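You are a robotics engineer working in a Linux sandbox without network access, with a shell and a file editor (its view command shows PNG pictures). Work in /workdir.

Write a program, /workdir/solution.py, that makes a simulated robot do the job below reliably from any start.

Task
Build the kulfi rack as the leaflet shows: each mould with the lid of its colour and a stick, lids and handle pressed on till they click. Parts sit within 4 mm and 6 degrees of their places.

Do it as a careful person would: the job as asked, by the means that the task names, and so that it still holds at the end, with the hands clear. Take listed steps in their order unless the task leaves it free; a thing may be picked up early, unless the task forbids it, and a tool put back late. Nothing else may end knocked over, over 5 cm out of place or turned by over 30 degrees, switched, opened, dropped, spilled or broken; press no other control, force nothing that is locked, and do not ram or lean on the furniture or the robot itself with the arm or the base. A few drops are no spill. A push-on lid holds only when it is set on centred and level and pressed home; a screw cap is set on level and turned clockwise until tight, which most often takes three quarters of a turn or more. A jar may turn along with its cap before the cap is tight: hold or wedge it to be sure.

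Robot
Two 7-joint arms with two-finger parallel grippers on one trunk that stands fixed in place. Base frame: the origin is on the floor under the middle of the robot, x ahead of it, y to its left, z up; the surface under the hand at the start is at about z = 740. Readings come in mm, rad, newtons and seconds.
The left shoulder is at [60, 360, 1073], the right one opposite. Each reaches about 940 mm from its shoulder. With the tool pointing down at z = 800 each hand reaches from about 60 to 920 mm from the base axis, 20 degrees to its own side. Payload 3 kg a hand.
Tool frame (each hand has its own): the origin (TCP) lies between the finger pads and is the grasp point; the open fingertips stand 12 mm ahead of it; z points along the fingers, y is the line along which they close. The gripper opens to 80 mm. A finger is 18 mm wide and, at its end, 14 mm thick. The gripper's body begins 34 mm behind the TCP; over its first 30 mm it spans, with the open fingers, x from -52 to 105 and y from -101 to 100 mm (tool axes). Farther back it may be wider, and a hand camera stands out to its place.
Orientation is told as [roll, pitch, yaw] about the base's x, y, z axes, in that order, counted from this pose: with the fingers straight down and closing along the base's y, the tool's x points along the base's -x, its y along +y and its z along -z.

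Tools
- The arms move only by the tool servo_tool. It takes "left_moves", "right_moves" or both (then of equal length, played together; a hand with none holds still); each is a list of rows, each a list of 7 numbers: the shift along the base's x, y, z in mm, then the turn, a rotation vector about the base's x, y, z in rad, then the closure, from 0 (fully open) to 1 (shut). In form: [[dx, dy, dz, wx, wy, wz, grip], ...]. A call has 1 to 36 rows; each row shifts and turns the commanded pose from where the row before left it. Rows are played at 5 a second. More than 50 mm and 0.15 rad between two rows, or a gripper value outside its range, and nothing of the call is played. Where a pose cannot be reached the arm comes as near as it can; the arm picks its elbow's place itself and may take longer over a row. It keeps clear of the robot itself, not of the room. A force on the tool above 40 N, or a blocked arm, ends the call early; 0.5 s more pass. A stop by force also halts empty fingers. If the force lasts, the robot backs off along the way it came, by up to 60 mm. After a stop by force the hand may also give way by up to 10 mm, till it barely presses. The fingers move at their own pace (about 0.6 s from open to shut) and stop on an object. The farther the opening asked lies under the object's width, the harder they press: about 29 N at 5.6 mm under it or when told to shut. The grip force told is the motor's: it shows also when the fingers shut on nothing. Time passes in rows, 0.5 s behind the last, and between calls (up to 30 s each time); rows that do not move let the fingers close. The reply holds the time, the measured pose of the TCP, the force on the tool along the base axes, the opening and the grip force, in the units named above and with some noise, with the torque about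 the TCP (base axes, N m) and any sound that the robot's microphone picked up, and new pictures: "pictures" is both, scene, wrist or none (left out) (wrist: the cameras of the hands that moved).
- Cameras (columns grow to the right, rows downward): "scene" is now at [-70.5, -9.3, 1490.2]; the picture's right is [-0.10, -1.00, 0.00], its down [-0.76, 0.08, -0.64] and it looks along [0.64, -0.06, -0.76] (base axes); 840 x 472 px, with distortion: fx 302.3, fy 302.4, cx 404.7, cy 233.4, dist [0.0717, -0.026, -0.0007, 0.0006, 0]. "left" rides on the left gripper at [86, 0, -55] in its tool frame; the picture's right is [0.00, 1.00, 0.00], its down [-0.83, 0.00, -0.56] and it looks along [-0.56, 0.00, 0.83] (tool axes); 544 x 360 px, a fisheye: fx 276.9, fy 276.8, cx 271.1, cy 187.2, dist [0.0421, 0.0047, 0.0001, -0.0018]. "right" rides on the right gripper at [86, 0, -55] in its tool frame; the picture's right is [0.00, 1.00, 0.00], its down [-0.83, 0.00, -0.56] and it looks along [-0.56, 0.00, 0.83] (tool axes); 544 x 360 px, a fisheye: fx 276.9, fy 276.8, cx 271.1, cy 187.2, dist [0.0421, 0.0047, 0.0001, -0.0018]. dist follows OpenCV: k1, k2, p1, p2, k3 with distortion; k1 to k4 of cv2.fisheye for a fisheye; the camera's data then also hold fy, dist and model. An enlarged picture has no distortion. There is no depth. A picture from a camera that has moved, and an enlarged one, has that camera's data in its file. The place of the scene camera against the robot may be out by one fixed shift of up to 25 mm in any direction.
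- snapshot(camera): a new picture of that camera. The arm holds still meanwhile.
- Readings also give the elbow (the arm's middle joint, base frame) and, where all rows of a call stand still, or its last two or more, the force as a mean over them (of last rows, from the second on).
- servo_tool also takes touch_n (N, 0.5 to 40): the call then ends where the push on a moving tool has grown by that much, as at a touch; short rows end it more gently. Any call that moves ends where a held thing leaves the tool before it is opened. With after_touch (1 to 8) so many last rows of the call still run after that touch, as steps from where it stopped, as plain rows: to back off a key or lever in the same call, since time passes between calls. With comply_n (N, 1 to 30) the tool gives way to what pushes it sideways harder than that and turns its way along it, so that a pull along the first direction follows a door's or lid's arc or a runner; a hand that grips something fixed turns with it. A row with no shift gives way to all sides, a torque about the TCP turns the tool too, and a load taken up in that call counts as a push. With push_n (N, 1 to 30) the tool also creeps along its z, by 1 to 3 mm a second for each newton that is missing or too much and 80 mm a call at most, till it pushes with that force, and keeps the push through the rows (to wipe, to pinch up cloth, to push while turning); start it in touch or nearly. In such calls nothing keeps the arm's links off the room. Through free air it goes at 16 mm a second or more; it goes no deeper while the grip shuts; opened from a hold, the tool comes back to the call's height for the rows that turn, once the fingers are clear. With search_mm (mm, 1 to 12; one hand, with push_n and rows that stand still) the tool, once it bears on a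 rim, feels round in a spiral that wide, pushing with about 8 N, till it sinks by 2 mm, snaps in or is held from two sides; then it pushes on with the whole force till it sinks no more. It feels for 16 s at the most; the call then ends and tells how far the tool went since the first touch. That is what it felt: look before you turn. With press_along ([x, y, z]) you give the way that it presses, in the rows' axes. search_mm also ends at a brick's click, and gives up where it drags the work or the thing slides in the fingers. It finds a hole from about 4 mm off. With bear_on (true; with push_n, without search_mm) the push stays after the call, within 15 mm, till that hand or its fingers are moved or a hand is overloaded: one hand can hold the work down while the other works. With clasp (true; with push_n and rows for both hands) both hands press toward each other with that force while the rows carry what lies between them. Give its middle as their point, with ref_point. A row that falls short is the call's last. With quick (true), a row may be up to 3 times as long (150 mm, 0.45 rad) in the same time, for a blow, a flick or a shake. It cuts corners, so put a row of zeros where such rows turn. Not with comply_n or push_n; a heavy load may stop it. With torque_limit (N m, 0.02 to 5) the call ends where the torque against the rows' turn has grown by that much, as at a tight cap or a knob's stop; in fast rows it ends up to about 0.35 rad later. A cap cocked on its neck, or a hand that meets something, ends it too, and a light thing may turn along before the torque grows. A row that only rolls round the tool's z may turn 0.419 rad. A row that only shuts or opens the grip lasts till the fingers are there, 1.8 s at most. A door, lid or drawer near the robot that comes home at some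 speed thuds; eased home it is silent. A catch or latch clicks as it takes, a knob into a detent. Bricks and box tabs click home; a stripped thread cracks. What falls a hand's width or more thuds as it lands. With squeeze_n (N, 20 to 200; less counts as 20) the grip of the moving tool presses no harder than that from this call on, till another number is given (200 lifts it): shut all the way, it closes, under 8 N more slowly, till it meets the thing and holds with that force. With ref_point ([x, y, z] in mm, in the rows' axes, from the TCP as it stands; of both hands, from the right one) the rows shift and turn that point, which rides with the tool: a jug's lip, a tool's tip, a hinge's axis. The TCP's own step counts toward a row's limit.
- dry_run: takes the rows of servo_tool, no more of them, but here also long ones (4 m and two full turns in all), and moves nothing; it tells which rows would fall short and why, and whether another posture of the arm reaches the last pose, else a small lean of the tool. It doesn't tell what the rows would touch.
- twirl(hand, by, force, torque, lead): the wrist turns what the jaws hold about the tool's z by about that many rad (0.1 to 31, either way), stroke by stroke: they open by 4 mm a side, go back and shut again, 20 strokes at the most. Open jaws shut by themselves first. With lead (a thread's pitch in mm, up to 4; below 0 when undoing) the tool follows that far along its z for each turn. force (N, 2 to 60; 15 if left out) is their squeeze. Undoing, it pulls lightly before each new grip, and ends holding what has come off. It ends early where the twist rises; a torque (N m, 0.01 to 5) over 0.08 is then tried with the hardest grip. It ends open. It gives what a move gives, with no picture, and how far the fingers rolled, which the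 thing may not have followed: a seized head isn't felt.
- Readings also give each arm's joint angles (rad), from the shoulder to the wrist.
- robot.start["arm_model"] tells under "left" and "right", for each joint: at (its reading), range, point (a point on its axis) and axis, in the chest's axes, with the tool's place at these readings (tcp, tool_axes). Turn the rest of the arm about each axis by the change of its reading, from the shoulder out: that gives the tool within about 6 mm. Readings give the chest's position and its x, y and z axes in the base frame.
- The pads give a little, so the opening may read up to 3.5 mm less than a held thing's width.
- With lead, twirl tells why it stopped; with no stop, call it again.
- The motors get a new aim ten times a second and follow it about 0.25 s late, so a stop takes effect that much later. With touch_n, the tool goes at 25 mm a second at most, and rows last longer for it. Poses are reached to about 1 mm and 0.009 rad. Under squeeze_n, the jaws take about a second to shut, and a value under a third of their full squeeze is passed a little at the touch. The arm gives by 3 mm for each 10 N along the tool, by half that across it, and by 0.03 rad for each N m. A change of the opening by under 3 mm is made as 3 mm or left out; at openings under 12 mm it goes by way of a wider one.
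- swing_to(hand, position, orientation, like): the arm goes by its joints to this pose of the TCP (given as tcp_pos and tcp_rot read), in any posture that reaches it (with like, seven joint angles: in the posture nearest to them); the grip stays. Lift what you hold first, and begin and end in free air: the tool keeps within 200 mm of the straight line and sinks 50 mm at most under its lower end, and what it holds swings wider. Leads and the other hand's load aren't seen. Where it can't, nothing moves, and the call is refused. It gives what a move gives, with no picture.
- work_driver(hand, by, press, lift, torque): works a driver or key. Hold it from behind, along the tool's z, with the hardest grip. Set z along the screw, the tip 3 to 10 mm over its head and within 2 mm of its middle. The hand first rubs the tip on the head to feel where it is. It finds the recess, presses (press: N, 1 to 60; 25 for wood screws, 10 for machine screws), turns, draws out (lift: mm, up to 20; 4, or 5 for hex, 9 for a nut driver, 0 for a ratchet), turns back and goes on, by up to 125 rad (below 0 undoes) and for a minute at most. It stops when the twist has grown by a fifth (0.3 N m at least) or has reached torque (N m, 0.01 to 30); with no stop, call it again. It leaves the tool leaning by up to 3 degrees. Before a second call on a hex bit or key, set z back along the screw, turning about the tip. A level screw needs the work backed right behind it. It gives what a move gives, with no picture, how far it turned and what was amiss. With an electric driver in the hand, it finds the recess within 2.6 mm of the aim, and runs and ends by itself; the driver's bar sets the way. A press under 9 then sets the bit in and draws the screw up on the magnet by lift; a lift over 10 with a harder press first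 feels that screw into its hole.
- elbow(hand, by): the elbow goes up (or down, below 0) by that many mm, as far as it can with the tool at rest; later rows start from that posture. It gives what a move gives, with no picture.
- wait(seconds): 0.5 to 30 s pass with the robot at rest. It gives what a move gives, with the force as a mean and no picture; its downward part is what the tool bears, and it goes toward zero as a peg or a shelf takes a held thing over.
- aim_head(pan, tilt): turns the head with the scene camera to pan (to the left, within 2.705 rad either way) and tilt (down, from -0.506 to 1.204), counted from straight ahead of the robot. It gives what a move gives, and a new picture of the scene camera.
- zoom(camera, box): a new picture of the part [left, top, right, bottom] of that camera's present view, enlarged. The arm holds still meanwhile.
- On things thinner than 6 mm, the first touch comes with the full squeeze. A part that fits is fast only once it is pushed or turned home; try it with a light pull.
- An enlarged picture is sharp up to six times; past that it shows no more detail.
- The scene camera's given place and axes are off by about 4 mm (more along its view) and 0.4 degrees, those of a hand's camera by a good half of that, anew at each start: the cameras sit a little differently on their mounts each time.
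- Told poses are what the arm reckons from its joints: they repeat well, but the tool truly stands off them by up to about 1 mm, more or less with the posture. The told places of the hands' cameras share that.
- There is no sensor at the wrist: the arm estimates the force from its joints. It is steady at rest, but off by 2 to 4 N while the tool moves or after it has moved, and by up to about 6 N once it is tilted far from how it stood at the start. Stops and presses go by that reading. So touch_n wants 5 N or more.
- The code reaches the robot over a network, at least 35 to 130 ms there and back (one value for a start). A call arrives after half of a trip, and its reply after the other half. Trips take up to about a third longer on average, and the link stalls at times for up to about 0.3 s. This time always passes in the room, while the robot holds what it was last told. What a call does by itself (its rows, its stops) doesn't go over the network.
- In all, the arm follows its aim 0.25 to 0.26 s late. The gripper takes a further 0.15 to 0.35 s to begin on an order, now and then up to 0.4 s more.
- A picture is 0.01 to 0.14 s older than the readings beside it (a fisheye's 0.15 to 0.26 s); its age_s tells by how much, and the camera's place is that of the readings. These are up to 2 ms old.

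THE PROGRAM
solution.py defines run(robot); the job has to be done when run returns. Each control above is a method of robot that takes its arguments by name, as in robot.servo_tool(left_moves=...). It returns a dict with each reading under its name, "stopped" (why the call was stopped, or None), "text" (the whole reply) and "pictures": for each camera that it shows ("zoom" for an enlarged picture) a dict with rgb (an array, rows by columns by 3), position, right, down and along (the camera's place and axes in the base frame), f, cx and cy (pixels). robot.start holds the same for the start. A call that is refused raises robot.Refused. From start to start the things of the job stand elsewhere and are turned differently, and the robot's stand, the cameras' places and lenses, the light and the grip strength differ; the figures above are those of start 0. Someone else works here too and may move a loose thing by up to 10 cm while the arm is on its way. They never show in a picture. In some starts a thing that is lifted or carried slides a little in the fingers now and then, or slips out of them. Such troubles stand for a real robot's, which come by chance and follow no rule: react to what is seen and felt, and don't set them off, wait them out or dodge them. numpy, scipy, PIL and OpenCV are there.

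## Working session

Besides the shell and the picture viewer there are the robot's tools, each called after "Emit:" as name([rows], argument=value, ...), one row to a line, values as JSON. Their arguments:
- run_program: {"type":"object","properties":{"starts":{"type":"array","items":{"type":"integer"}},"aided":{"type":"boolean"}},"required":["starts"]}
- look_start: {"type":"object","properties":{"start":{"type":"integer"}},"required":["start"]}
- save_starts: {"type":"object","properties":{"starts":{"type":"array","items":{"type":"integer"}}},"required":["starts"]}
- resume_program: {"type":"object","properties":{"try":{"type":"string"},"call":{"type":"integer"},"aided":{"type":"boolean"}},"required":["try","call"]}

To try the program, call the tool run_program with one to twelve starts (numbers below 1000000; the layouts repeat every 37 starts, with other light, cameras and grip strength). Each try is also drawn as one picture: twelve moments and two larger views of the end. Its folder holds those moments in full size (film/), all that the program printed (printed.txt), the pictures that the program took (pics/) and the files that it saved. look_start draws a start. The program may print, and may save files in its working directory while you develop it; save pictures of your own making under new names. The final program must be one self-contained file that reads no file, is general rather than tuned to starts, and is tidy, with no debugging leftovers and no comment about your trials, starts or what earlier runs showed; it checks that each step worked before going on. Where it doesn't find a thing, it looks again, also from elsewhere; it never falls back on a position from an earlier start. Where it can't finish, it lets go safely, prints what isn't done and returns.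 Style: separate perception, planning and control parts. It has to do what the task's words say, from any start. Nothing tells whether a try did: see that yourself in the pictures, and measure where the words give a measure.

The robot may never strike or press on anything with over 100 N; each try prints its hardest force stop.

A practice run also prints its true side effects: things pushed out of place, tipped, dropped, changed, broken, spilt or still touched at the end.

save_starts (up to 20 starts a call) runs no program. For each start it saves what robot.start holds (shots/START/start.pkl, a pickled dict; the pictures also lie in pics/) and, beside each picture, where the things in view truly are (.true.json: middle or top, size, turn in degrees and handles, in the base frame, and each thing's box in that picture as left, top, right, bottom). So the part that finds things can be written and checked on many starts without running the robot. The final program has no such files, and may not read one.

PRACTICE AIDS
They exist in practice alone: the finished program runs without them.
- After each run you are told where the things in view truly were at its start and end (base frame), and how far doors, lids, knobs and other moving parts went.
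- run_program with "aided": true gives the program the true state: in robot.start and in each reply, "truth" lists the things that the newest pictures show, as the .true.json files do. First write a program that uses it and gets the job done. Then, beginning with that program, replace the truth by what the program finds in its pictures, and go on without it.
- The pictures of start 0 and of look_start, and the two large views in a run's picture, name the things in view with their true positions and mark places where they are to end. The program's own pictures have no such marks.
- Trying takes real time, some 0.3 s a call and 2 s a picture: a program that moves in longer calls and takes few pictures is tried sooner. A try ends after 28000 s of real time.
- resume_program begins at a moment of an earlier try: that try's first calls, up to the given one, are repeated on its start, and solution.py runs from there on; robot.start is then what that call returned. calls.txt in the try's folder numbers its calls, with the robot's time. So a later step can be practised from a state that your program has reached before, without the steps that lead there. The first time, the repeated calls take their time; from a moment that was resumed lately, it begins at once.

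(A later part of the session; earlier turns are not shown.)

```bash
cd /workdir && cat src/d_plan.py
```

```text
# ======================================================================================
# Planning: what an arm can reach, and where it may go
# ======================================================================================

SIDES = {"left": 1, "right": -1}
FINGERS_DOWN = np.diag([-1.0, 1, -1, 1])
UPPER_ARM, FOREARM, WRIST_OFFSET, WRIST_TO_TCP = 326.6, 392.8, 88.0, 207.0
FOREARM_KINK = 12 * DEG
HAND_CAMERA = (86, 0, -55)
SWEEP = 65      # length of the straight way by which a hand comes to a part and leaves it


def shoulder_of(side):
    return np.array([60.0, 360.0 * SIDES[side], 1073.0])


def excess(*terms):
    """The sum of the squares of those terms that are above zero."""
    return (np.maximum(terms, 0) ** 2).sum(0)


def posture(side, tools):
    """Rough posture of an arm, elbow up: flange, wrist, elbow and the wrist's three angles."""
    shoulder, axis, across = shoulder_of(side), tools[..., :3, 2], tools[..., :3, 0]
    flange = tools[..., :3, 3] - WRIST_TO_TCP * axis
    inward = shoulder + 150 * UP - flange
    back = unit(inward - dot(inward, axis)[..., None] * axis)
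    wrist = flange + WRIST_OFFSET * back
    span, along = np.linalg.norm(wrist - shoulder, axis=-1, keepdims=True), unit(wrist - shoulder)
    ahead = np.clip((span ** 2 + UPPER_ARM ** 2 - FOREARM ** 2) / (2 * span), -300, UPPER_ARM)
    normal = unit(np.cross(UP, along))
    aside = np.sqrt(UPPER_ARM ** 2 - ahead ** 2)
    elbow = shoulder + ahead * along + aside * np.cross(along, normal)
    line = unit(wrist - elbow)
    forearm = np.cos(FOREARM_KINK) * line + np.sin(FOREARM_KINK) * np.cross(normal, line)
    twist = np.arccos(np.clip(dot(np.cross(axis, back), normal), -1, 1))
    bend = np.arctan2(-dot(forearm, back), dot(forearm, axis))
    roll = np.arctan2(-dot(np.cross(back, across), axis), dot(back, across))
    return flange, wrist, elbow, (twist, bend, wrap(roll + 45 * DEG * SIDES[side]))


def heading(side, tools):
    """The tool's turn about the vertical, counted so that the wrist needs no full turn."""
    offset = tools[..., :3, 3] - shoulder_of(side)
    near = np.arctan2(offset[..., 1], offset[..., 0]) - 45 * DEG * SIDES[side]
    near += posture(side, tools)[3][2]
    turn = np.arctan2(-tools[..., 1, 0] - tools[..., 0, 1], tools[..., 1, 1] - tools[..., 0, 0])
    return near + wrap(turn - near)


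def strain(side, tools):
    """How awkward tool poses are for an arm; infinite where they are out of reach."""
    _, wrist, _, angles = posture(side, tools)
    twist, bend, roll = np.array(angles) / DEG
    axis, offset = tools[..., :3, 2], wrist - shoulder_of(side)
    span, outward = np.linalg.norm(offset, axis=-1), unit(offset * (1, 1, 0))
    tilt = np.arccos(np.clip(-axis[..., 2], -1, 1)) / DEG
    cost = excess((span - 650) / 22, (320 - dot(offset, outward)) / 30, (twist - 90) / 25,
                  -bend / 10, (abs(roll) - 125) / 20, abs(roll) / 170, tilt / 35,
                  abs(dot(axis, np.cross(UP, outward))) / 0.45, -dot(axis, outward) / 0.4,
                  (100 - SIDES[side] * tools[..., 1, 3]) / 170)
    within = (span > 230) & (span < UPPER_ARM + FOREARM - 1) & (tilt < 95)
    return np.where(within & (twist < 150) & (bend > -25) & (abs(roll) < 158), cost, np.inf)


def between(side, start, goal, shares):
    """Poses on the way from start to goal: straight, but not too close by the shoulder."""
    ends = []
    for pose in (start, goal):
        turn = heading(side, pose)
        tilt = Rotation.from_matrix((upright(0, 0, 0, -turn) @ pose @ FINGERS_DOWN)[:3, :3])
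        ends.append(np.r_[pose[:3, 3] - shoulder_of(side), turn, tilt.as_rotvec()])
    rows = ends[0] + np.asarray(shares)[:, None] * (ends[1] - ends[0])
    least = np.interp(shares, (0, 1), [min(np.hypot(*end[:2]), 380) for end in ends])
    rows[:, :2] *= np.maximum(least / np.hypot(*rows[:, :2].T), 1)[:, None]
    poses = np.tile(np.eye(4), (len(rows), 1, 1))
    turns = Rotation.from_rotvec(rows[:, 3:4] * UP) * Rotation.from_rotvec(rows[:, 4:])
    poses[:, :3, :3], poses[:, :3, 3] = turns.as_matrix(), rows[:, :3] + shoulder_of(side)
    return poses @ FINGERS_DOWN


def in_steps(side, start, goal, length, turn, gently=False):
    """The way from start to goal in steps of at most this length and this turn."""
    fine = np.linspace(0, 1, 41)
    poses = between(side, start, goal, fine)
    lengths = np.linalg.norm(np.diff(poses[:, :3, 3], axis=0), axis=1)
    turns = Rotation.from_matrix(poses[1:, :3, :3] @ poses[:-1, :3, :3].transpose(0, 2, 1))
    efforts = np.r_[0, np.cumsum(np.maximum(lengths / length, turns.magnitude() / turn))]
    shares = np.linspace(0, 1, int(efforts[-1] * (np.pi / 2 if gently else 1)) + 2)[1:]
    if gently:
        shares = (1 - np.cos(np.pi * shares)) / 2
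    return list(between(side, start, goal, np.interp(shares * efforts[-1], efforts, fine)))


def table_gaps(tool, opening):
    """Height over the table of the lowest corner of the fingers, and of the rest of the hand."""
    return [(carry(tool, boxes.mean(1))[:, 2]
             - (boxes[:, 1] - boxes[:, 0]) / 2 @ abs(tool[2, :3])).min() - TABLE
            for boxes in (finger_boxes(opening), HAND_BODY)]


class Obstacles:
    """The things that a hand has to keep clear of, as a cloud of small balls."""

    def __init__(self, things):
        self.balls = np.vstack([thing.balls() for thing in things] + [[0, 0, 0, 0]])
        self.tree = cKDTree(self.balls[:, :3])
        self.unsure = any(thing.lost for thing in things)

    def hand_gaps(self, tool, opening, way=None):
        """Least distance of the fingers and of the hand's body, also as they leave by a way."""
        balls = self.balls[self.tree.query_ball_point(carry(tool, (0, 0, -110)), 260)]
        if way is not None:
            ahead = balls[(balls[:, :3] - tool[:3, 3]) @ way > 20]
            balls = np.vstack([balls] + [ahead - np.r_[gone * way, 0] for gone in (18, 40, SWEEP)])
        local = inside_frame(tool, balls[:, :3])
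        close = (abs(local - (28, 0, -140)) < (105, 125, 175)).all(1)
        return [np.min(box_distance(boxes, local[close]) - balls[close, 3], initial=40)
                for boxes in (finger_boxes(opening), HAND_BODY)]

    def arm_gap(self, side, tool):
        flange, wrist, elbow, _ = posture(side, tool)
        hinge = 75 * unit(np.cross(tool[:3, 2], wrist - flange))
        spine = np.vstack([flange, wrist + hinge, wrist - hinge, np.linspace(wrist, elbow, 8)])
        return min(self.tree.query(spine)[0].min(), spine[:, 2].min() - TABLE) - 56

    def crowding(self, side, tool, opening, way):
        """How tight it is for a hand that comes and leaves by this way; infinite if too tight."""
        fingers, body = self.hand_gaps(tool, opening, way)
        low, arm = table_gaps(tool, opening)[1], self.arm_gap(side, tool)
        if fingers < 1 or body < 2.5 or low < 8 or arm < 0:
            return np.inf
        return excess((14 - fingers) / 4.5, (16 - body) / 4.5, (45 - low) / 18, (55 - arm) / 12)

    def let_pass(self, side, tool, opening, load):
        """Whether the hand may travel here. The load is a thing posed in the tool's frame."""
        lowest, headroom = table_gaps(tool, opening)[0], 95
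        if load is not None:
            balls = replace(load, pose=tool @ load.pose).balls()
            lowest, headroom = min(lowest, balls[:, 2].min() - TABLE), 50
            if np.min(self.tree.query(balls[:, :3])[0] - balls[:, 3]) < 16:
                return False
        return (lowest > (150 if self.unsure else headroom)
                and min(self.hand_gaps(tool, opening)) > 14 and self.arm_gap(side, tool) > 17)


def plan_route(side, start, goal, obstacles, opening, load=None):
    """Corner poses of the lowest clear way: straight up, across and straight down."""
    for level in np.arange(min(start[2, 3], goal[2, 3]), 1200, 15):
        rise, fall = [raised(pose, max(level - pose[2, 3], 0)) for pose in (start, goal)]
        way = [rise, *in_steps(side, rise, fall, 15, 0.12)]
        if all(obstacles.let_pass(side, tool, opening, load) for tool in way):
            break
    return [rise, fall, goal]


def by_cost(plan):
    return plan.cost


def best_first(candidates, work_out):
    """Yields plans by rising cost. Each candidate begins with a cost that its plan can't beat."""
    ready = []
    for candidate in sorted(candidates, key=lambda candidate: candidate[0]):
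        if candidate[0] == np.inf:
            break
        while ready and ready[0].cost <= candidate[0]:
            yield ready.pop(0)
        plan = work_out(*candidate)
        if plan is not None and plan.cost < np.inf:
            ready = sorted([*ready, plan], key=by_cost)
    yield from ready


@dataclass
class Lookout:
    cost: float
    side: str
    tool: np.ndarray


def plan_lookouts(point, sides, obstacles, blockers, eyes, opening, load):
    """Poses from which a hand's camera sees a point from another side than these eyes did.

    The sides are the arms that may go, each with a cost of its own.
    """
    def work_out(cost, side, tool):
        sight_line = np.linspace(carry(tool, HAND_CAMERA), point + 25 * UP, 100)
        if any(thing.contains(sight_line).any() for thing in blockers):
            cost += 40
        if obstacles.let_pass(side, tool, opening, load):
            return Lookout(cost + obstacles.crowding(side, tool, opening, UP), side, tool)
        return None

    used = np.array([np.arctan2(eye[1] - point[1], eye[0] - point[0]) for eye in eyes])
    yaws = [yaw for yaw in np.arange(0, 360, 20) * DEG
            if all(abs(wrap(yaw + np.pi - used)) > 50 * DEG)]
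    stands = [(back / 25 + (height - 235) / 20,
               upright(*point[:2], TABLE + height, yaw) @ FINGERS_DOWN @ make_pose((back, 0, 0)))
              for yaw, back, height in itertools.product(yaws, (40, 115, 190), (235, 310))]
    return best_first([(cost + sides[side] + strain(side, tool), side, tool)
                       for side in sides for cost, tool in stands], work_out)


# ======================================================================================
# Planning: how a part is taken and set down
# ======================================================================================

@dataclass(eq=False)
class Grip:
    """A way to hold a part: the tool's pose and the line that the pads press on, in its frame."""
    pose: np.ndarray
    line: np.ndarray
    width: float        # between the closed fingers
    opening: float      # between the fingers as they come and leave
    slants: bool        # whether they may come and leave along their length

    def bite(self, pose):
        """How much of the line lies well inside the pads if the tool has this pose."""
        x, _, z = inside_frame(pose, self.line).T
        return np.clip(np.minimum(9 - abs(x), 10 - abs(z - 2)) / 4, 0, 1).sum()


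def grips_on(shape, frame, line, width, opening, pitches, rolls=(0,), shallow=0, slants=False):
    """The grips about a frame that leave the hand's body clear of the part itself.

    Slanting fingers stop short of the frame's origin by up to the shallow length.
    """
    line = np.linspace(*line, int(np.linalg.norm(np.subtract(*line))) + 1)
    grips = []
    for pitch, roll in itertools.product(np.radians(pitches), np.radians(rolls)):
        pose = (frame @ make_pose(turn=(roll, 0, 0)) @ make_pose(turn=(0, pitch, 0))
                @ FINGERS_DOWN @ make_pose((0, 0, -shallow * abs(np.sin(pitch)))))
        gaps = box_distance(HAND_BODY, inside_frame(pose, shape.balls[:, :3])) - shape.balls[:, 3]
        if gaps.min() > 3:
            grips.append(Grip(pose, line, width, opening, slants))
    return grips


def grips_on_axis(shape, height, low, high, width, opening, steepest=91, shallow=0):
    return grips_on(shape, upright(0, 0, height), [(0, 0, low), (0, 0, high)], width, opening,
                    np.arange(-steepest, steepest + 1, 7), shallow=shallow)


def spins(step):
    return np.array([upright(0, 0, 0, turn * DEG) for turn in np.arange(0, 360, step)])


@dataclass(eq=False)
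class Kind:
    """How a kind of part is taken and put in."""
    shape: Shape
    grips: list
    spins: np.ndarray       # the turns that leave the part as it is
    rests: list             # the stances in which it may be put aside
    depth: float            # by which it goes into its seat
    hover: float            # height over its seat from which both are looked at
    slack: float = 3.0      # by which it may stand high before it is pressed
    snaps: bool = False


BAR = [(-40, 0, BAR_HEIGHT), (40, 0, BAR_HEIGHT)]
SOCKET = [(PIN_PLACES[1], 0, 1), (PIN_PLACES[1], 0, 21)]

POSTS = Kind(POST, grips_on_axis(POST, 40, 17, 47, 18, 36), spins(7.5),
             [POST_STANDING, POST_LYING], depth=16, hover=45)
DECKS = Kind(DECK, grips_on(DECK, upright(0, 0, 4, np.pi / 2), [(0, 0, 0), (0, 0, 5)], 14.3, 30,
                            np.arange(-35, 36, 3.5), slants=True),
             spins(180), [DECK_FLAT], depth=18, hover=50)
MOULDS = Kind(MOULD, grips_on_axis(MOULD, 74, 60, 85, 41, 62, shallow=8), spins(7.5),
              [MOULD_STANDING, MOULD_LYING], depth=53, hover=85)
LIDS = Kind(LID, grips_on_axis(LID, 6, 0, 11, 47, 64, steepest=175), spins(7.5),
            [LID_FLAT, LID_ON_EDGE], depth=8, hover=50, slack=4, snaps=True)
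STICKS = Kind(STICK, grips_on_axis(STICK, 117, 0, 125, 4.9, 22),
              np.vstack([spins(7.5), spins(7.5) @ make_pose((0, 0, 125), (np.pi, 0, 0))]),
              [STICK_LYING], depth=91, hover=125)
HANDLES = Kind(
    HANDLE,
    grips_on(HANDLE, upright(0, 0, BAR_HEIGHT), BAR, 15.3, 36, (-14, -7, 0, 7, 14), (-24, 24))
    + grips_on(HANDLE, upright(0, 0, BAR_HEIGHT), BAR, 15.3, 30, (-14, 0, 14),
               (-90, -82, -68, -54, -40, 40, 54, 68, 82, 90))
    + [grip for turn in (-np.pi / 2, np.pi / 2)
       for grip in grips_on(HANDLE, upright(PIN_PLACES[1], 0, 12, turn), SOCKET, 17.6, 34,
                            (-105, -90, -75, 75, 90, 105))],
    spins(180), [HANDLE_STANDING, HANDLE_LYING], depth=14, hover=45, slack=7, snaps=True)
KINDS = {kind.shape: kind for kind in (POSTS, DECKS, MOULDS, LIDS, STICKS, HANDLES)}


@dataclass
class Reach:
    """A tool pose at a part, the way by which the open hand leaves, and the part's spin."""
    cost: float
    tool: np.ndarray
    way: np.ndarray
    spin: np.ndarray


def way_in(thing, reach):
    """The pose from which a hand closes in on a part, and the one from which it looks first."""
    level = reach.tool[2, 3]
    clear = max(thing.points[:, 2].max() - level, 0) + 22 if reach.way is UP else SWEEP
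    entry = shifted(reach.tool, clear * reach.way)
    return entry, raised(entry, max(level + 45 + 0.45 * span_of(thing) - entry[2, 3], 0))


def spun_tools(side, kind, pose, tool_in_part):
    """The tool's poses for all spins of a part at this pose, and their strain, also lifted."""
    tools = pose @ kind.spins @ tool_in_part
    costs = np.maximum(strain(side, tools), strain(side, raised(tools, 90)))
    if kind.shape.round:
        costs[abs(tools[:, 2, 1]) > 0.08] = np.inf
    sight = unit(tools[:, :3, :3] @ HAND_CAMERA + 40 * UP)
    return costs + excess((0.5 - sight[:, 2]) / 0.17), tools


def reach_for(side, grip, obstacles, cost, tool, spin):
    """The reach at this tool pose, by the less crowded of the ways that are open to it."""
    along = -tool[:3, 2]
    ways = [along] if abs(tool[2, 1]) > 0.45 else [UP, along][:1 + grip.slants]
    costs = [cost + obstacles.crowding(side, tool, grip.opening, way) + 3 * (way is not UP)
             for way in ways]
    return Reach(min(costs), tool, ways[np.argmin(costs)], spin)


def plan_picks(side, kind, grip, pose, obstacles):
    """The reaches that take a part with this grip, the fingers clear of what it rests on."""
    def work_out(cost, tool, spin):
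        rise = unit(UP - tool[2, 1] * tool[:3, 1])
        lack = (0.5 if grip.width < 20 else 1.5) - table_gaps(tool, grip.opening)[0]
        for height in max(lack, 0) / max(rise[2], 0.3) + np.arange(0, 9, 2):
            lifted = shifted(tool, height * rise)
            if obstacles.hand_gaps(lifted, grip.opening)[0] > 2:
                break
        bite = grip.bite(np.linalg.inv(pose @ spin) @ lifted)
        if bite < 0.6:
            return None
        return reach_for(side, grip, obstacles, cost + excess((7 - bite) / 1.7), lifted, spin)

    return best_first(zip(*spun_tools(side, kind, pose, grip.pose), kind.spins), work_out)


def plan_placings(side, kind, grip, hold, start, goal, obstacles):
    """The reaches that bring a part, held so, to its goal from this pose of the tool."""
    def work_out(cost, tool, spin):
        on_the_way = between(side, raised(start, 80), raised(tool, 60), (0.25, 0.5, 0.75))
        cost += min(strain(side, on_the_way).max(), 60) / 3
        return reach_for(side, grip, obstacles, cost, tool, spin)

    costs, tools = spun_tools(side, kind, goal, np.linalg.inv(hold))
    costs += abs(heading(side, tools) - heading(side, start))
    return best_first(zip(costs, tools, kind.spins), work_out)


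@dataclass
class Transfer:
    """A way to take a thing and bring it to a goal: its seat, or a place to put it aside."""
    cost: float
    thing: Thing
    goal: np.ndarray
    side: str
    grip: Grip
    pick: Reach
    place: Reach
    aside: bool

    @property
    def hold(self):
        return np.linalg.inv(self.pick.tool) @ self.thing.pose @ self.pick.spin


def plan_transfers(kind, thing, goal, obstacles, failures, onward=0.0):
    """The transfers of a thing to a goal, the best first. Grips that failed before cost more.

    A goal that is only a rest has the cost of going onward from it.
    """
    def least_strain(side, grip):
        cost = spun_tools(side, kind, thing.pose, grip.pose)[0].min()
        return cost if cost == np.inf else cost + spun_tools(side, kind, goal, grip.pose)[0].min()

    def work_out(_, side, grip):
        pick = next(plan_picks(side, kind, grip, thing.pose, obstacles), None)
        if pick is None:
            return None
        plan = Transfer(onward + 8 * failures[thing, side, grip], thing, goal, side, grip, pick,
                        place=None, aside=onward > 0)
        plan.place = next(plan_placings(side, kind, grip, plan.hold, plan.pick.tool, goal,
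                                        obstacles), None)
        return plan.place and replace(plan, cost=plan.cost + plan.pick.cost + plan.place.cost)

    return best_first([(onward + least_strain(side, grip), side, grip)
                       for side in SIDES for grip in kind.grips], work_out)


def free_places(world, thing, turned, goal, obstacles):
    """A few poses, turned as given, in which a thing has room on the table near its goal."""
    steps = np.arange(-450, 451, 18)
    places = spread(goal[0, 3] + steps, goal[1, 3] + steps, [0])
    places = places[world.overhang(places) < 0]
    outline = carry(turned, thing.shape.balls[:, :3])
    points = places[:, None] + outline[::max(1, len(outline) // 40)]
    room = obstacles.tree.query(points)[0].min(1)
    merit = np.minimum(room, 90) - 0.1 * np.linalg.norm((places - goal[:3, 3])[:, :2], axis=1)
    merit[(room < 16) | (world.overhang(points).max(1) > 15)] = -np.inf
    for _ in range(4):
        best = merit.argmax()
        if merit[best] > -np.inf:
            yield shifted(turned, places[best])
        merit[np.linalg.norm(places - places[best], axis=1) < 110] = -np.inf


def rest_poses(world, kind, thing, goal, obstacles):
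    """Free places on the table, and for the deck its stand, drawn back from the handle."""
    for stance in kind.rests:
        for yaw in yaw_of(goal) + np.arange(0, stance.turn or 0.1, 30 * DEG):
            turned = upright(0, 0, 0, yaw) @ stance.rest
            yield from free_places(world, thing, turned, goal, obstacles)
    for tray in world.things:
        if kind is DECKS and tray.shape is TRAY:
            yield from (tray.pose @ upright(x, -19, DECK_STAND[2]) for x in (-25, 0, 25))


def plan_rests(world, kind, thing, goal, obstacles):
    """Poses in which to put a thing aside, each with the cost of going on to the goal from it."""
    rests = []
    for pose in rest_poses(world, kind, thing, goal, obstacles):
        onward = plan_transfers(kind, replace(thing, pose=pose), goal, obstacles, Counter())
        rests += [(plan.cost + 15, pose) for plan in itertools.islice(onward, 1)]
    return sorted(rests, key=lambda rest: rest[0])[:24]
```

```bash
cd /workdir && cat src/e_control.py src/f_watch.py
```

```text
# ======================================================================================
# Control
# ======================================================================================

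ROWS_PER_CALL = 36
FULL_OPENING = 80.0
EASY_JOINTS = [0.0, -0.2, 0.0, 2.3, 0.0, 1.0, 0.0]


class Setback(Exception):
    """Something did not go as planned; the step can be tried again."""


class Slip(Setback):
    """The held part has left the fingers."""


def call(robot, control, **arguments):
    try:
        return getattr(robot, control)(**arguments)
    except robot.Refused as why:
        raise Setback(f"{control} was refused: {why}") from why


def row_between(start, goal, closure):
    turn = Rotation.from_matrix(goal[:3, :3] @ start[:3, :3].T).as_rotvec()
    return [float(value) for value in (*(goal[:3, 3] - start[:3, 3]), *turn, closure)]


def zoom_box(view, points, margin, square):
    """The part of the view's picture that lies round these points."""
    size = np.array(view.rgb.shape[1::-1])
    pixels = np.clip(view.project(points), 0, size)
    pad = margin * view.scale(points)[:, None]
    low, high = (pixels - pad).min(0), (pixels + pad).max(0)
    half = np.clip((high - low).max() if square else high - low, 90, size) / 2
    centre = np.clip((low + high) / 2, half, size - half)
    return [int(round(value)) for value in (*(centre - half), *(centre + half))]


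class Head:
    """The scene camera. The shift mends its told place."""

    def __init__(self, robot):
        self.robot, self.shift = robot, np.zeros(3)
        self.picture = robot.start["pictures"]["scene"]

    def view(self, picture):
        view = View(picture)
        view.pose = shifted(view.told, self.shift)
        return view

    def turn(self, by):
        pan, tilt = self.robot.start["head pan, tilt"]
        self.picture = call(self.robot, "aim_head", pan=pan + by, tilt=tilt)["pictures"]["scene"]
        return self.view(self.picture)

    def look(self, points):
        box = zoom_box(self.view(self.picture), points, 0, square=False)
        return self.view(call(self.robot, "zoom", camera="scene", box=box)["pictures"]["zoom"])


class Arm:
    """One arm with its gripper and its camera.

    The aim is the commanded pose. The hold is the pose of the held part in the tool's frame.
    Among the parts, the hand has a way out: a direction, and a pose up to which to follow it.
    """

    def __init__(self, robot, side):
        self.robot, self.side = robot, side
        self.part = self.grip = self.hold = self.way_out = None
        self.read(robot.start)
        self.aim, self.opening, self.snapped = self.pose, FULL_OPENING, False
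        self.picture = robot.start["pictures"][side]
        self.mount = np.linalg.inv(self.pose) @ View(self.picture).told
        self.correction = np.eye(4)

    @property
    def load(self):
        return self.part and replace(self.part, pose=self.hold)

    @property
    def carried(self):
        return self.part and replace(self.part, pose=self.pose @ self.hold)

    @property
    def twisted(self):
        return abs(self.joints[2]) > 75 * DEG or abs(self.joints[4]) > 120 * DEG

    def read(self, reply):
        turn = Rotation.from_euler("xyz", reply[self.side + "_tcp_rot"]).as_rotvec()
        self.pose = make_pose(reply[self.side + "_tcp_pos"], turn) @ FINGERS_DOWN
        self.gap = reply[self.side + "_finger_gap"]
        self.joints = reply[self.side + "_joint angles"]

    def rows(self, poses):
        closure = 1 - self.opening / FULL_OPENING
        rows = [row_between(a, b, closure) for a, b in zip([self.aim, *poses], poses)]
        return {self.side + "_moves": rows}

    def legs(self, corners, length, turn, gently=False):
        return [pose for start, goal in zip([self.aim, *corners], corners)
                for pose in in_steps(self.side, start, goal, length, turn, gently)]

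    def play(self, poses, **options):
        """Commands these poses one after the other; tells why it stopped early, if it did."""
        for first in range(0, len(poses), ROWS_PER_CALL):
            chunk = poses[first:first + ROWS_PER_CALL]
            reply = call(self.robot, "servo_tool", **self.rows(chunk), **options)
            self.read(reply)
            stopped = reply["stopped"]
            self.aim = self.pose if stopped or "push_n" in options else chunk[-1]
            self.snapped |= any(line.startswith("heard") and "snap" in line
                                for line in reply["text"].splitlines())
            self.check_grip(stopped or "")
            if stopped:
                return stopped
        return None

    def check_grip(self, stopped):
        if self.part and (self.gap < 0.8 * self.grip.width - 1 or "left the tool" in stopped):
            self.part.lost_at = self.carried.middle
            name, self.part, self.opening = self.part.name, None, self.grip.opening
            raise Slip(f"the {name} slipped out of the fingers")

    def move(self, *corners, step):
        """Moves through free air; gives how far the arm then is from its aim."""
        stopped = self.play(self.legs(corners, step, step / 320, gently=True) + [corners[-1]])
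        if stopped:
            raise Setback(f"the {self.side} arm was stopped: {stopped}")
        miss = np.linalg.norm(self.pose[:3, 3] - self.aim[:3, 3])
        self.aim, = between(self.side, self.aim, self.pose, [1.0 if miss > 1.5 else 0.3])
        return miss

    def go_to(self, goal, within=1.0):
        """Moves straight to a pose and corrects what is left, sideways above all."""
        for _ in range(3):
            self.move(goal, step=20)
            miss = self.pose[:3, 3] - goal[:3, 3]
            if np.linalg.norm(miss * (1, 1, 0.4)) < within:
                return
        if np.linalg.norm(miss) > 3:
            raise Setback(f"the {self.side} arm falls short of its goal")

    def ahead_of(self, pose, way=UP):
        """How far the tool stands from a pose, counted along a way."""
        return (self.pose[:3, 3] - pose[:3, 3]) @ way

    def close_in(self, goal, touch, step, way=UP):
        """Goes against a way till it is level with the goal or bears with that force."""
        length = (self.aim[:3, 3] - goal[:3, 3]) @ way
        depths = np.linspace(0, length, int(max(length, 0) / step) + 2)[1:]
        return self.play([shifted(self.aim, -depth * way) for depth in depths], touch_n=touch)

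    def feel_for_hole(self, push):
        """Feels round in a spiral till the held part sinks."""
        self.play([self.aim] * 3, push_n=push, search_mm=4, press_along=[0, 0, -1])

    def withdraw(self):
        """Leaves by the way out."""
        if self.way_out:
            way, end = self.way_out
            self.move(shifted(self.aim, max(-self.ahead_of(end, way), 0) * way), step=13)
            self.way_out = None

    def set_fingers(self, opening):
        self.opening = opening
        self.play([self.aim] * 3)

    def grasp(self, thing, grip, spin):
        """Shuts the fingers on a thing, which draws it to the middle between them."""
        self.set_fingers(0)
        if abs(self.gap - grip.width) > min(4, grip.width / 2):
            gap = self.gap
            self.set_fingers(grip.opening)
            raise Setback(f"the fingers closed to {gap:.0f} mm, not on the {thing.name}")
        self.part, self.grip, self.hold = thing, grip, np.linalg.inv(self.pose) @ thing.pose
        self.hold[1, 3] -= min(carry(self.hold @ spin, grip.line), key=np.linalg.norm)[1]
        thing.carrier = None

    def let_go(self, pose):
        """Opens the fingers; the part is expected to come to rest at this pose."""
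        self.part.pose, self.part = pose, None
        self.set_fingers(self.grip.opening)

    def swing(self, position):
        """Swings to a place, fingers down, and into an easy posture."""
        self.read(call(self.robot, "swing_to", hand=self.side, position=position,
                       orientation=[0, 0, 0], like=EASY_JOINTS))
        self.aim = self.pose

    def reaches(self, corners):
        """Whether the arm can follow a way, as far as a dry run tells."""
        length = 80
        while len(poses := self.legs(corners, length, length / 250)) > ROWS_PER_CALL:
            length *= 1.2
        return "short" not in call(self.robot, "dry_run", **self.rows(poses))["text"]

    def view(self, picture):
        return View(picture, self.correction, [Fingers(self.pose, self.gap)])

    def outlook(self):
        """The camera as it stands now, with no new picture."""
        view = self.view(self.picture)
        view.pose = self.pose @ self.mount @ self.correction
        return view

    def look(self, points=None, margin=8):
        """An enlarged picture of these points, or the whole picture."""
        if points is None:
            return self.view(call(self.robot, "snapshot", camera=self.side)["pictures"][self.side])
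        box = zoom_box(self.outlook(), points, margin, square=True)
        return self.view(call(self.robot, "zoom", camera=self.side, box=box)["pictures"]["zoom"])


def parking(side):
    return make_pose((360, 460 * SIDES[side], 1400)) @ FINGERS_DOWN


class Crew:
    """Both arms. One works at a time, while the other waits out of its way."""

    def __init__(self, robot, world):
        self.world = world
        self.arms = {side: Arm(robot, side) for side in SIDES}
        self.arm = self.arms["left"]

    def obstacles(self, thing=None):
        return Obstacles(self.world.others(thing, self.arm.part))

    def route(self, start, goal, load=None, thing=None):
        """The corners of a clear way for the working arm, with a thing as its load or without."""
        return plan_route(self.arm.side, start, goal, self.obstacles(thing),
                          max(self.arm.opening, self.arm.gap), load or self.arm.load)

    def travel(self, goal):
        """Takes the working hand to a pose; with no load, it arrives in an easy posture."""
        arm = self.arm
        arm.withdraw()
        miss = arm.move(*self.route(arm.aim, goal), step=28 if arm.part else 42)
        if arm.twisted and not arm.part:
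            self.untwist()
            miss = arm.move(*self.route(arm.aim, goal), step=42)
        if miss > 8:
            raise Setback(f"the {arm.side} arm falls short of its goal")

    def can_travel(self, goal, *beyond):
        return self.arm.reaches([*self.route(self.arm.aim, goal), *beyond])

    def rise(self):
        """Lifts the working hand above all things."""
        self.arm.withdraw()
        self.arm.move(raised(self.arm.aim, max(1130 - self.arm.aim[2, 3], 0)), step=42)

    def untwist(self):
        self.rise()
        self.arm.swing([470, 260 * SIDES[self.arm.side], 1130])

    def park(self):
        """Takes the working arm out of the way."""
        arm, goal = self.arm, parking(self.arm.side)
        if np.linalg.norm(arm.pose[:3, 3] - goal[:3, 3]) > 20:
            arm.withdraw()
            if arm.twisted or not self.can_travel(goal):
                self.untwist()
            self.travel(goal)

    def clear_view(self):
        """Parks both arms, high over things that are not known yet."""
        for arm in self.arms.values():
            self.arm = arm
            self.rise()
            self.park()

    def take(self, side):
        """Makes the arm of this side the working one."""
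        if side != self.arm.side:
            self.park()
            self.arm = self.arms[side]
        if self.arm.twisted and not self.arm.part:
            self.untwist()
        return self.arm


# ======================================================================================
# Keeping track of the things
# ======================================================================================

FOUND = 0.35        # the least quality of a fit that counts as seeing a thing
LIKELY = 0.2        # the least quality that is worth a closer look


class Observer:
    """Keeps the world up to date by taking the cameras to the things."""

    def __init__(self, robot, crew):
        self.robot, self.crew, self.world = robot, crew, crew.world
        self.head = Head(robot)
        self.searches = Counter()

    def blockers(self, thing):
        """What may hide some of this thing."""
        arm = self.crew.arm
        standing = self.world.blockers(thing, arm.part, *self.world.riders(thing))
        return standing + [arm.carried] * (arm.part not in (None, thing))

    # ------------------------------------------------------------ the first overview

    def survey(self):
        self.crew.clear_view()
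        if not any(self.sketch(self.head.turn(by)) for by in (0, 0.35, -0.35)):
            raise Setback("the deck, the base or the leaflet is not to be seen")
        self.world.mark_out()
        deck, = self.world.all_of(DECK)
        sides = sorted(SIDES, key=lambda side: np.linalg.norm(deck.middle - shoulder_of(side)))
        for side in sides[::-1]:
            self.calibrate(side, deck)
        self.review([thing for thing in self.world.things if thing.is_loose and thing is not deck])

    def sketch(self, whole):
        """Fills the world from the scene camera; tells whether it shows the main things."""
        world, deck = self.world, Thing("deck", DECK, ON_TABLE)
        world.things.clear()
        fits = find(whole, deck, STANCES[DECK][0], (550, 50), 600, height=25)
        if not fits:
            return False
        deck.pose = facing_away(fits[0].pose)
        views = self.table_views(deck.pose)
        fit = measure(views[1:2], deck, ray_freedom(deck, views[1]))
        error = TABLE + DECK_STAND[2] - fit.pose[2, 3]
        self.head.shift += error * UP
        whole, *views = [self.head.view(view.picture) for view in (whole, *views)]
        tray = upright(*fit.pose[:2, 3], TABLE, yaw_of(fit.pose))
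        world.add("tray", TRAY, tray)
        world.add("deck", DECK, tray @ make_pose(DECK_STAND))
        world.add("handle", HANDLE, tray @ make_pose(HANDLE_STAND))

        base = world.add("base", BASE, tray @ make_pose((0, 160, 0)))
        self.discover(base, views[1:2], 200)
        base.pose = facing_away(base.pose)
        leaflet = world.add("leaflet", LEAFLET, base.pose @ make_pose((-50, 130, 0)))
        self.discover(leaflet, [whole], 220)
        world.add("prop", LEAFLET_PROP, leaflet.pose)
        depth = wall_distance(views[2], leaflet.pose)
        world.add("wall", WALL, leaflet.pose @ make_pose((0, depth, 0)))

        holder = world.add("holder", HOLDER, base.pose)
        for name, shape, stands in (("post", POST, POST_STANDS), ("stick", STICK, STICK_STANDS)):
            for stand in stands:
                world.add(name, shape, holder.pose @ make_pose(stand), carrier=holder)
        self.discover(holder, views, 560)
        for (name, shape), colour in itertools.product((("mould", MOULD), ("lid", LID)),
                                                       MOULD_PLACES):
            self.discover(world.add(f"{colour} {name}", shape, base.pose, colour), views, 600)
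        return fit.quality > FOUND and not base.lost and not leaflet.lost

    def table_views(self, tray):
        """Enlarged pictures of the table left of, behind and right of the tray."""
        return [self.head.look(carry(tray, spread(along, (-130, 480), (-10, 120))))
                for along in ((-520, -40), (-260, 260), (40, 520))]

    def discover(self, thing, views, radius):
        """Looks for a thing, standing as it does at the start, within a radius of its pose."""
        whole, others = self.world.assembly(thing), self.blockers(thing)
        fits = best_of(fit for view in views for fit in find(
            view, whole, STANCES[thing.shape][0], thing.pose[:3, 3], radius, others))
        if fits and fits[0].quality > LIKELY:
            self.world.move(thing, fits[0].pose)
        else:
            thing.lost_at = thing.middle

    def calibrate(self, side, deck):
        """Looks at the deck from several sides, to learn how a hand's camera sits.

        This also tells how far off the scene camera has seen everything.
        """
        arm, eyes, sightings = self.crew.take(side), [], []
        while len(sightings) < 4 and self.look_out(deck.middle, eyes, side):
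            view = arm.look(deck.points, 20)
            eyes.append(view.eye)
            guess = replace(deck, pose=sightings[-1][1]) if sightings else deck
            reach = 8 if sightings else 28
            freedom = Freedom(guess.pose, (reach, reach, 6 * bool(sightings), 0, 0, 0.02),
                              (40, 40, 8, 0.01, 0.02, 0.1))
            fit = measure([view], guess, freedom, self.blockers(deck))
            if fit.quality > 0.5:
                sightings.append((view, fit.pose))
        if len(sightings) > 1:
            arm.correction, pose = calibrate(sightings, deck.pose[2, 3])
            shift = pose[:3, 3] - deck.pose[:3, 3]
            self.head.shift += shift
            self.world.shift(shift)
            deck.pose = pose

    # ------------------------------------------------------------ looking closely

    def look_out(self, point, eyes=(), side=None):
        """Takes a hand to where its camera sees a point, from another side than these eyes."""
        arm = self.crew.arm
        if side or arm.part:
            sides = {side or arm.side: 0}
        else:
            sides = {other: 5 * (other != arm.side) for other in SIDES}
        blockers = [thing for thing in self.world.blockers(arm.part)
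                    if np.linalg.norm(thing.middle - point) > 15]
        lookouts = plan_lookouts(point, sides, self.crew.obstacles(), blockers, eyes, FULL_OPENING,
                                 arm.load)
        for lookout in itertools.islice(lookouts, 12):
            arm = self.crew.take(lookout.side)
            if self.crew.can_travel(lookout.tool):
                arm.withdraw()
                arm.opening = arm.opening if arm.part else FULL_OPENING
                self.crew.travel(lookout.tool)
                return True
        return False

    def in_sight(self, thing):
        view = self.crew.arm.outlook()
        return (np.linalg.norm(thing.middle - view.eye) < 380
                and view.shows(view.project(thing.points), 12).all()
                and hidden_share(view, thing, self.blockers(thing)) < 0.15)

    def sight(self, thing, reach, view=None, focus=None):
        """Measures a thing that should be within reach of its pose, or notes that it is missing."""
        whole = self.world.assembly(thing)
        view = view or self.crew.arm.look(whole.points, reach + 2)
        fit = measure([view], whole, standing_freedom(whole, reach, focus), self.blockers(thing))
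        if fit.quality < FOUND:
            thing.miss()
            raise Setback(f"the {thing.name} is not where it was")
        self.world.move(thing, fit.pose)

    def review(self, things):
        """Measures these things one by one, always the nearest next."""
        things = [thing for thing in things if not thing.lost]
        while things:
            tool = self.crew.arm.pose[:3, 3]
            things.sort(key=lambda it: (not self.in_sight(it), np.linalg.norm(it.middle - tool)))
            thing = things.pop(0)
            if self.in_sight(thing) or self.look_out(thing.middle):
                with contextlib.suppress(Setback):
                    self.sight(thing, 13)

    def measure_hold(self, views):
        """Measures how the held part sits between the fingers."""
        arm, others = self.crew.arm, self.blockers(self.crew.arm.part)
        fit, wider = [measure(views, arm.carried, held_freedom(arm.pose, slide), others, tries=5)
                      for slide in (1, 3)]
        if wider.support > 1.3 * fit.support:
            fit = wider
        if fit.quality < FOUND:
            raise Setback(f"the {arm.part.name} does not show between the fingers")
        arm.hold = np.linalg.inv(arm.pose) @ fit.pose

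    def look_at_hold(self):
        """Measures the hold by as much of the held part as the camera shows."""
        arm = self.crew.arm
        points, view = arm.carried.points, arm.outlook()
        near = np.linalg.norm(points - arm.pose[:3, 3], axis=1) < 50
        self.measure_hold([arm.look(points[near | view.shows(view.project(points), 20)])])

    def line_up(self, bearers, spots):
        """Measures the held part and the things that are to bear it in the same pictures."""
        arm, views = self.crew.arm, []
        for bearer, spot in zip(bearers, spots):
            held, below = arm.carried.points, bearer.points
            views.append(arm.look(np.vstack([
                held[np.linalg.norm((held - spot)[:, :2], axis=1) < 60],
                below[np.linalg.norm(below - spot, axis=1) < 45]])))
        self.measure_hold(views)
        for bearer, spot, view in zip(bearers, spots, views):
            if view.shows(view.project(spot)):
                self.sight(bearer, 8, view, spot)

    def check_rack(self):
        """Makes sure that the rack has not been moved, by the part of it that shows best."""
        view, parts = self.crew.arm.outlook(), self.world.riders(*self.world.all_of(BASE))
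        hidden = [hidden_share(view, part, self.blockers(part)) for part in parts]
        if min(hidden) < 0.3:
            self.sight(parts[np.argmin(hidden)], 8)

    def sees_in_place(self, thing):
        """Whether the hand's camera shows a thing at its pose."""
        view = self.crew.arm.look(thing.points)
        fit = measure([view], thing, seated_freedom(thing), self.blockers(thing))
        return fit.quality > FOUND and thing.is_at(fit.pose)

    # ------------------------------------------------------------ searching

    def find_missing(self):
        """Searches for the missing things, and then checks what they may have knocked against."""
        while missing := [thing for thing in self.world.things
                          if thing.lost_at is not None and self.searches[thing] < 2]:
            thing = min(missing, key=lambda it: it.carrier is not None)
            self.searches[thing] += 1
            places = [thing.middle, thing.lost_at]
            if self.locate(thing):
                del self.searches[thing]
                if np.linalg.norm(thing.middle - places[0]) > 10:
                    self.review(self.world.loose_near([*places, thing.middle], thing,
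                                                      self.crew.arm.part))

    def locate(self, thing):
        """Searches for a thing till two views from different sides agree on it."""
        call(self.robot, "wait", seconds=2)
        whole = self.world.assembly(thing)
        for view, centre, radius in self.search_views(thing.lost_at):
            guesses = guess(view, whole, STANCES[thing.shape], centre, radius, self.blockers(thing))
            for fit in guesses[:2]:
                if fit.quality > LIKELY and (fit := self.inspect(thing, fit)).quality > FOUND:
                    if not thing.is_at(fit.pose):
                        thing.carrier = None
                    self.world.move(thing, fit.pose)
                    return True
        return False

    def search_views(self, place):
        """Yields views with the circle to search in each: at the place first, then everywhere."""
        eyes, place = [], np.r_[place[:2], TABLE + 20]
        while len(eyes) < 3 and self.look_out(place, eyes):
            view = self.crew.arm.look()
            eyes.append(view.eye)
            yield view, place, 150 + 40 * len(eyes)
        if not self.crew.arm.part:
            self.crew.park()
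            for view in self.table_views(self.world.all_of(TRAY)[0].pose):
                yield view, place, 700
        for centre in self.world.grid(place, 170):
            if self.look_out(centre):
                yield self.crew.arm.look(), centre, 190

    def inspect(self, thing, fit):
        """Checks a guess by close views from two sides."""
        whole, views = replace(self.world.assembly(thing), pose=fit.pose), []
        while len(views) < 2 and self.look_out(whole.middle, [view.eye for view in views]):
            views.append(self.crew.arm.look(whole.points, 25))
            if len(views) == 1:
                fit = measure(views, whole, resting_freedom(whole, 16), self.blockers(thing))
                whole = replace(whole, pose=fit.pose)
                if fit.quality < LIKELY:
                    return fit
        return confirm(views, whole, self.blockers(thing)) if views else Fit(fit.pose)
```

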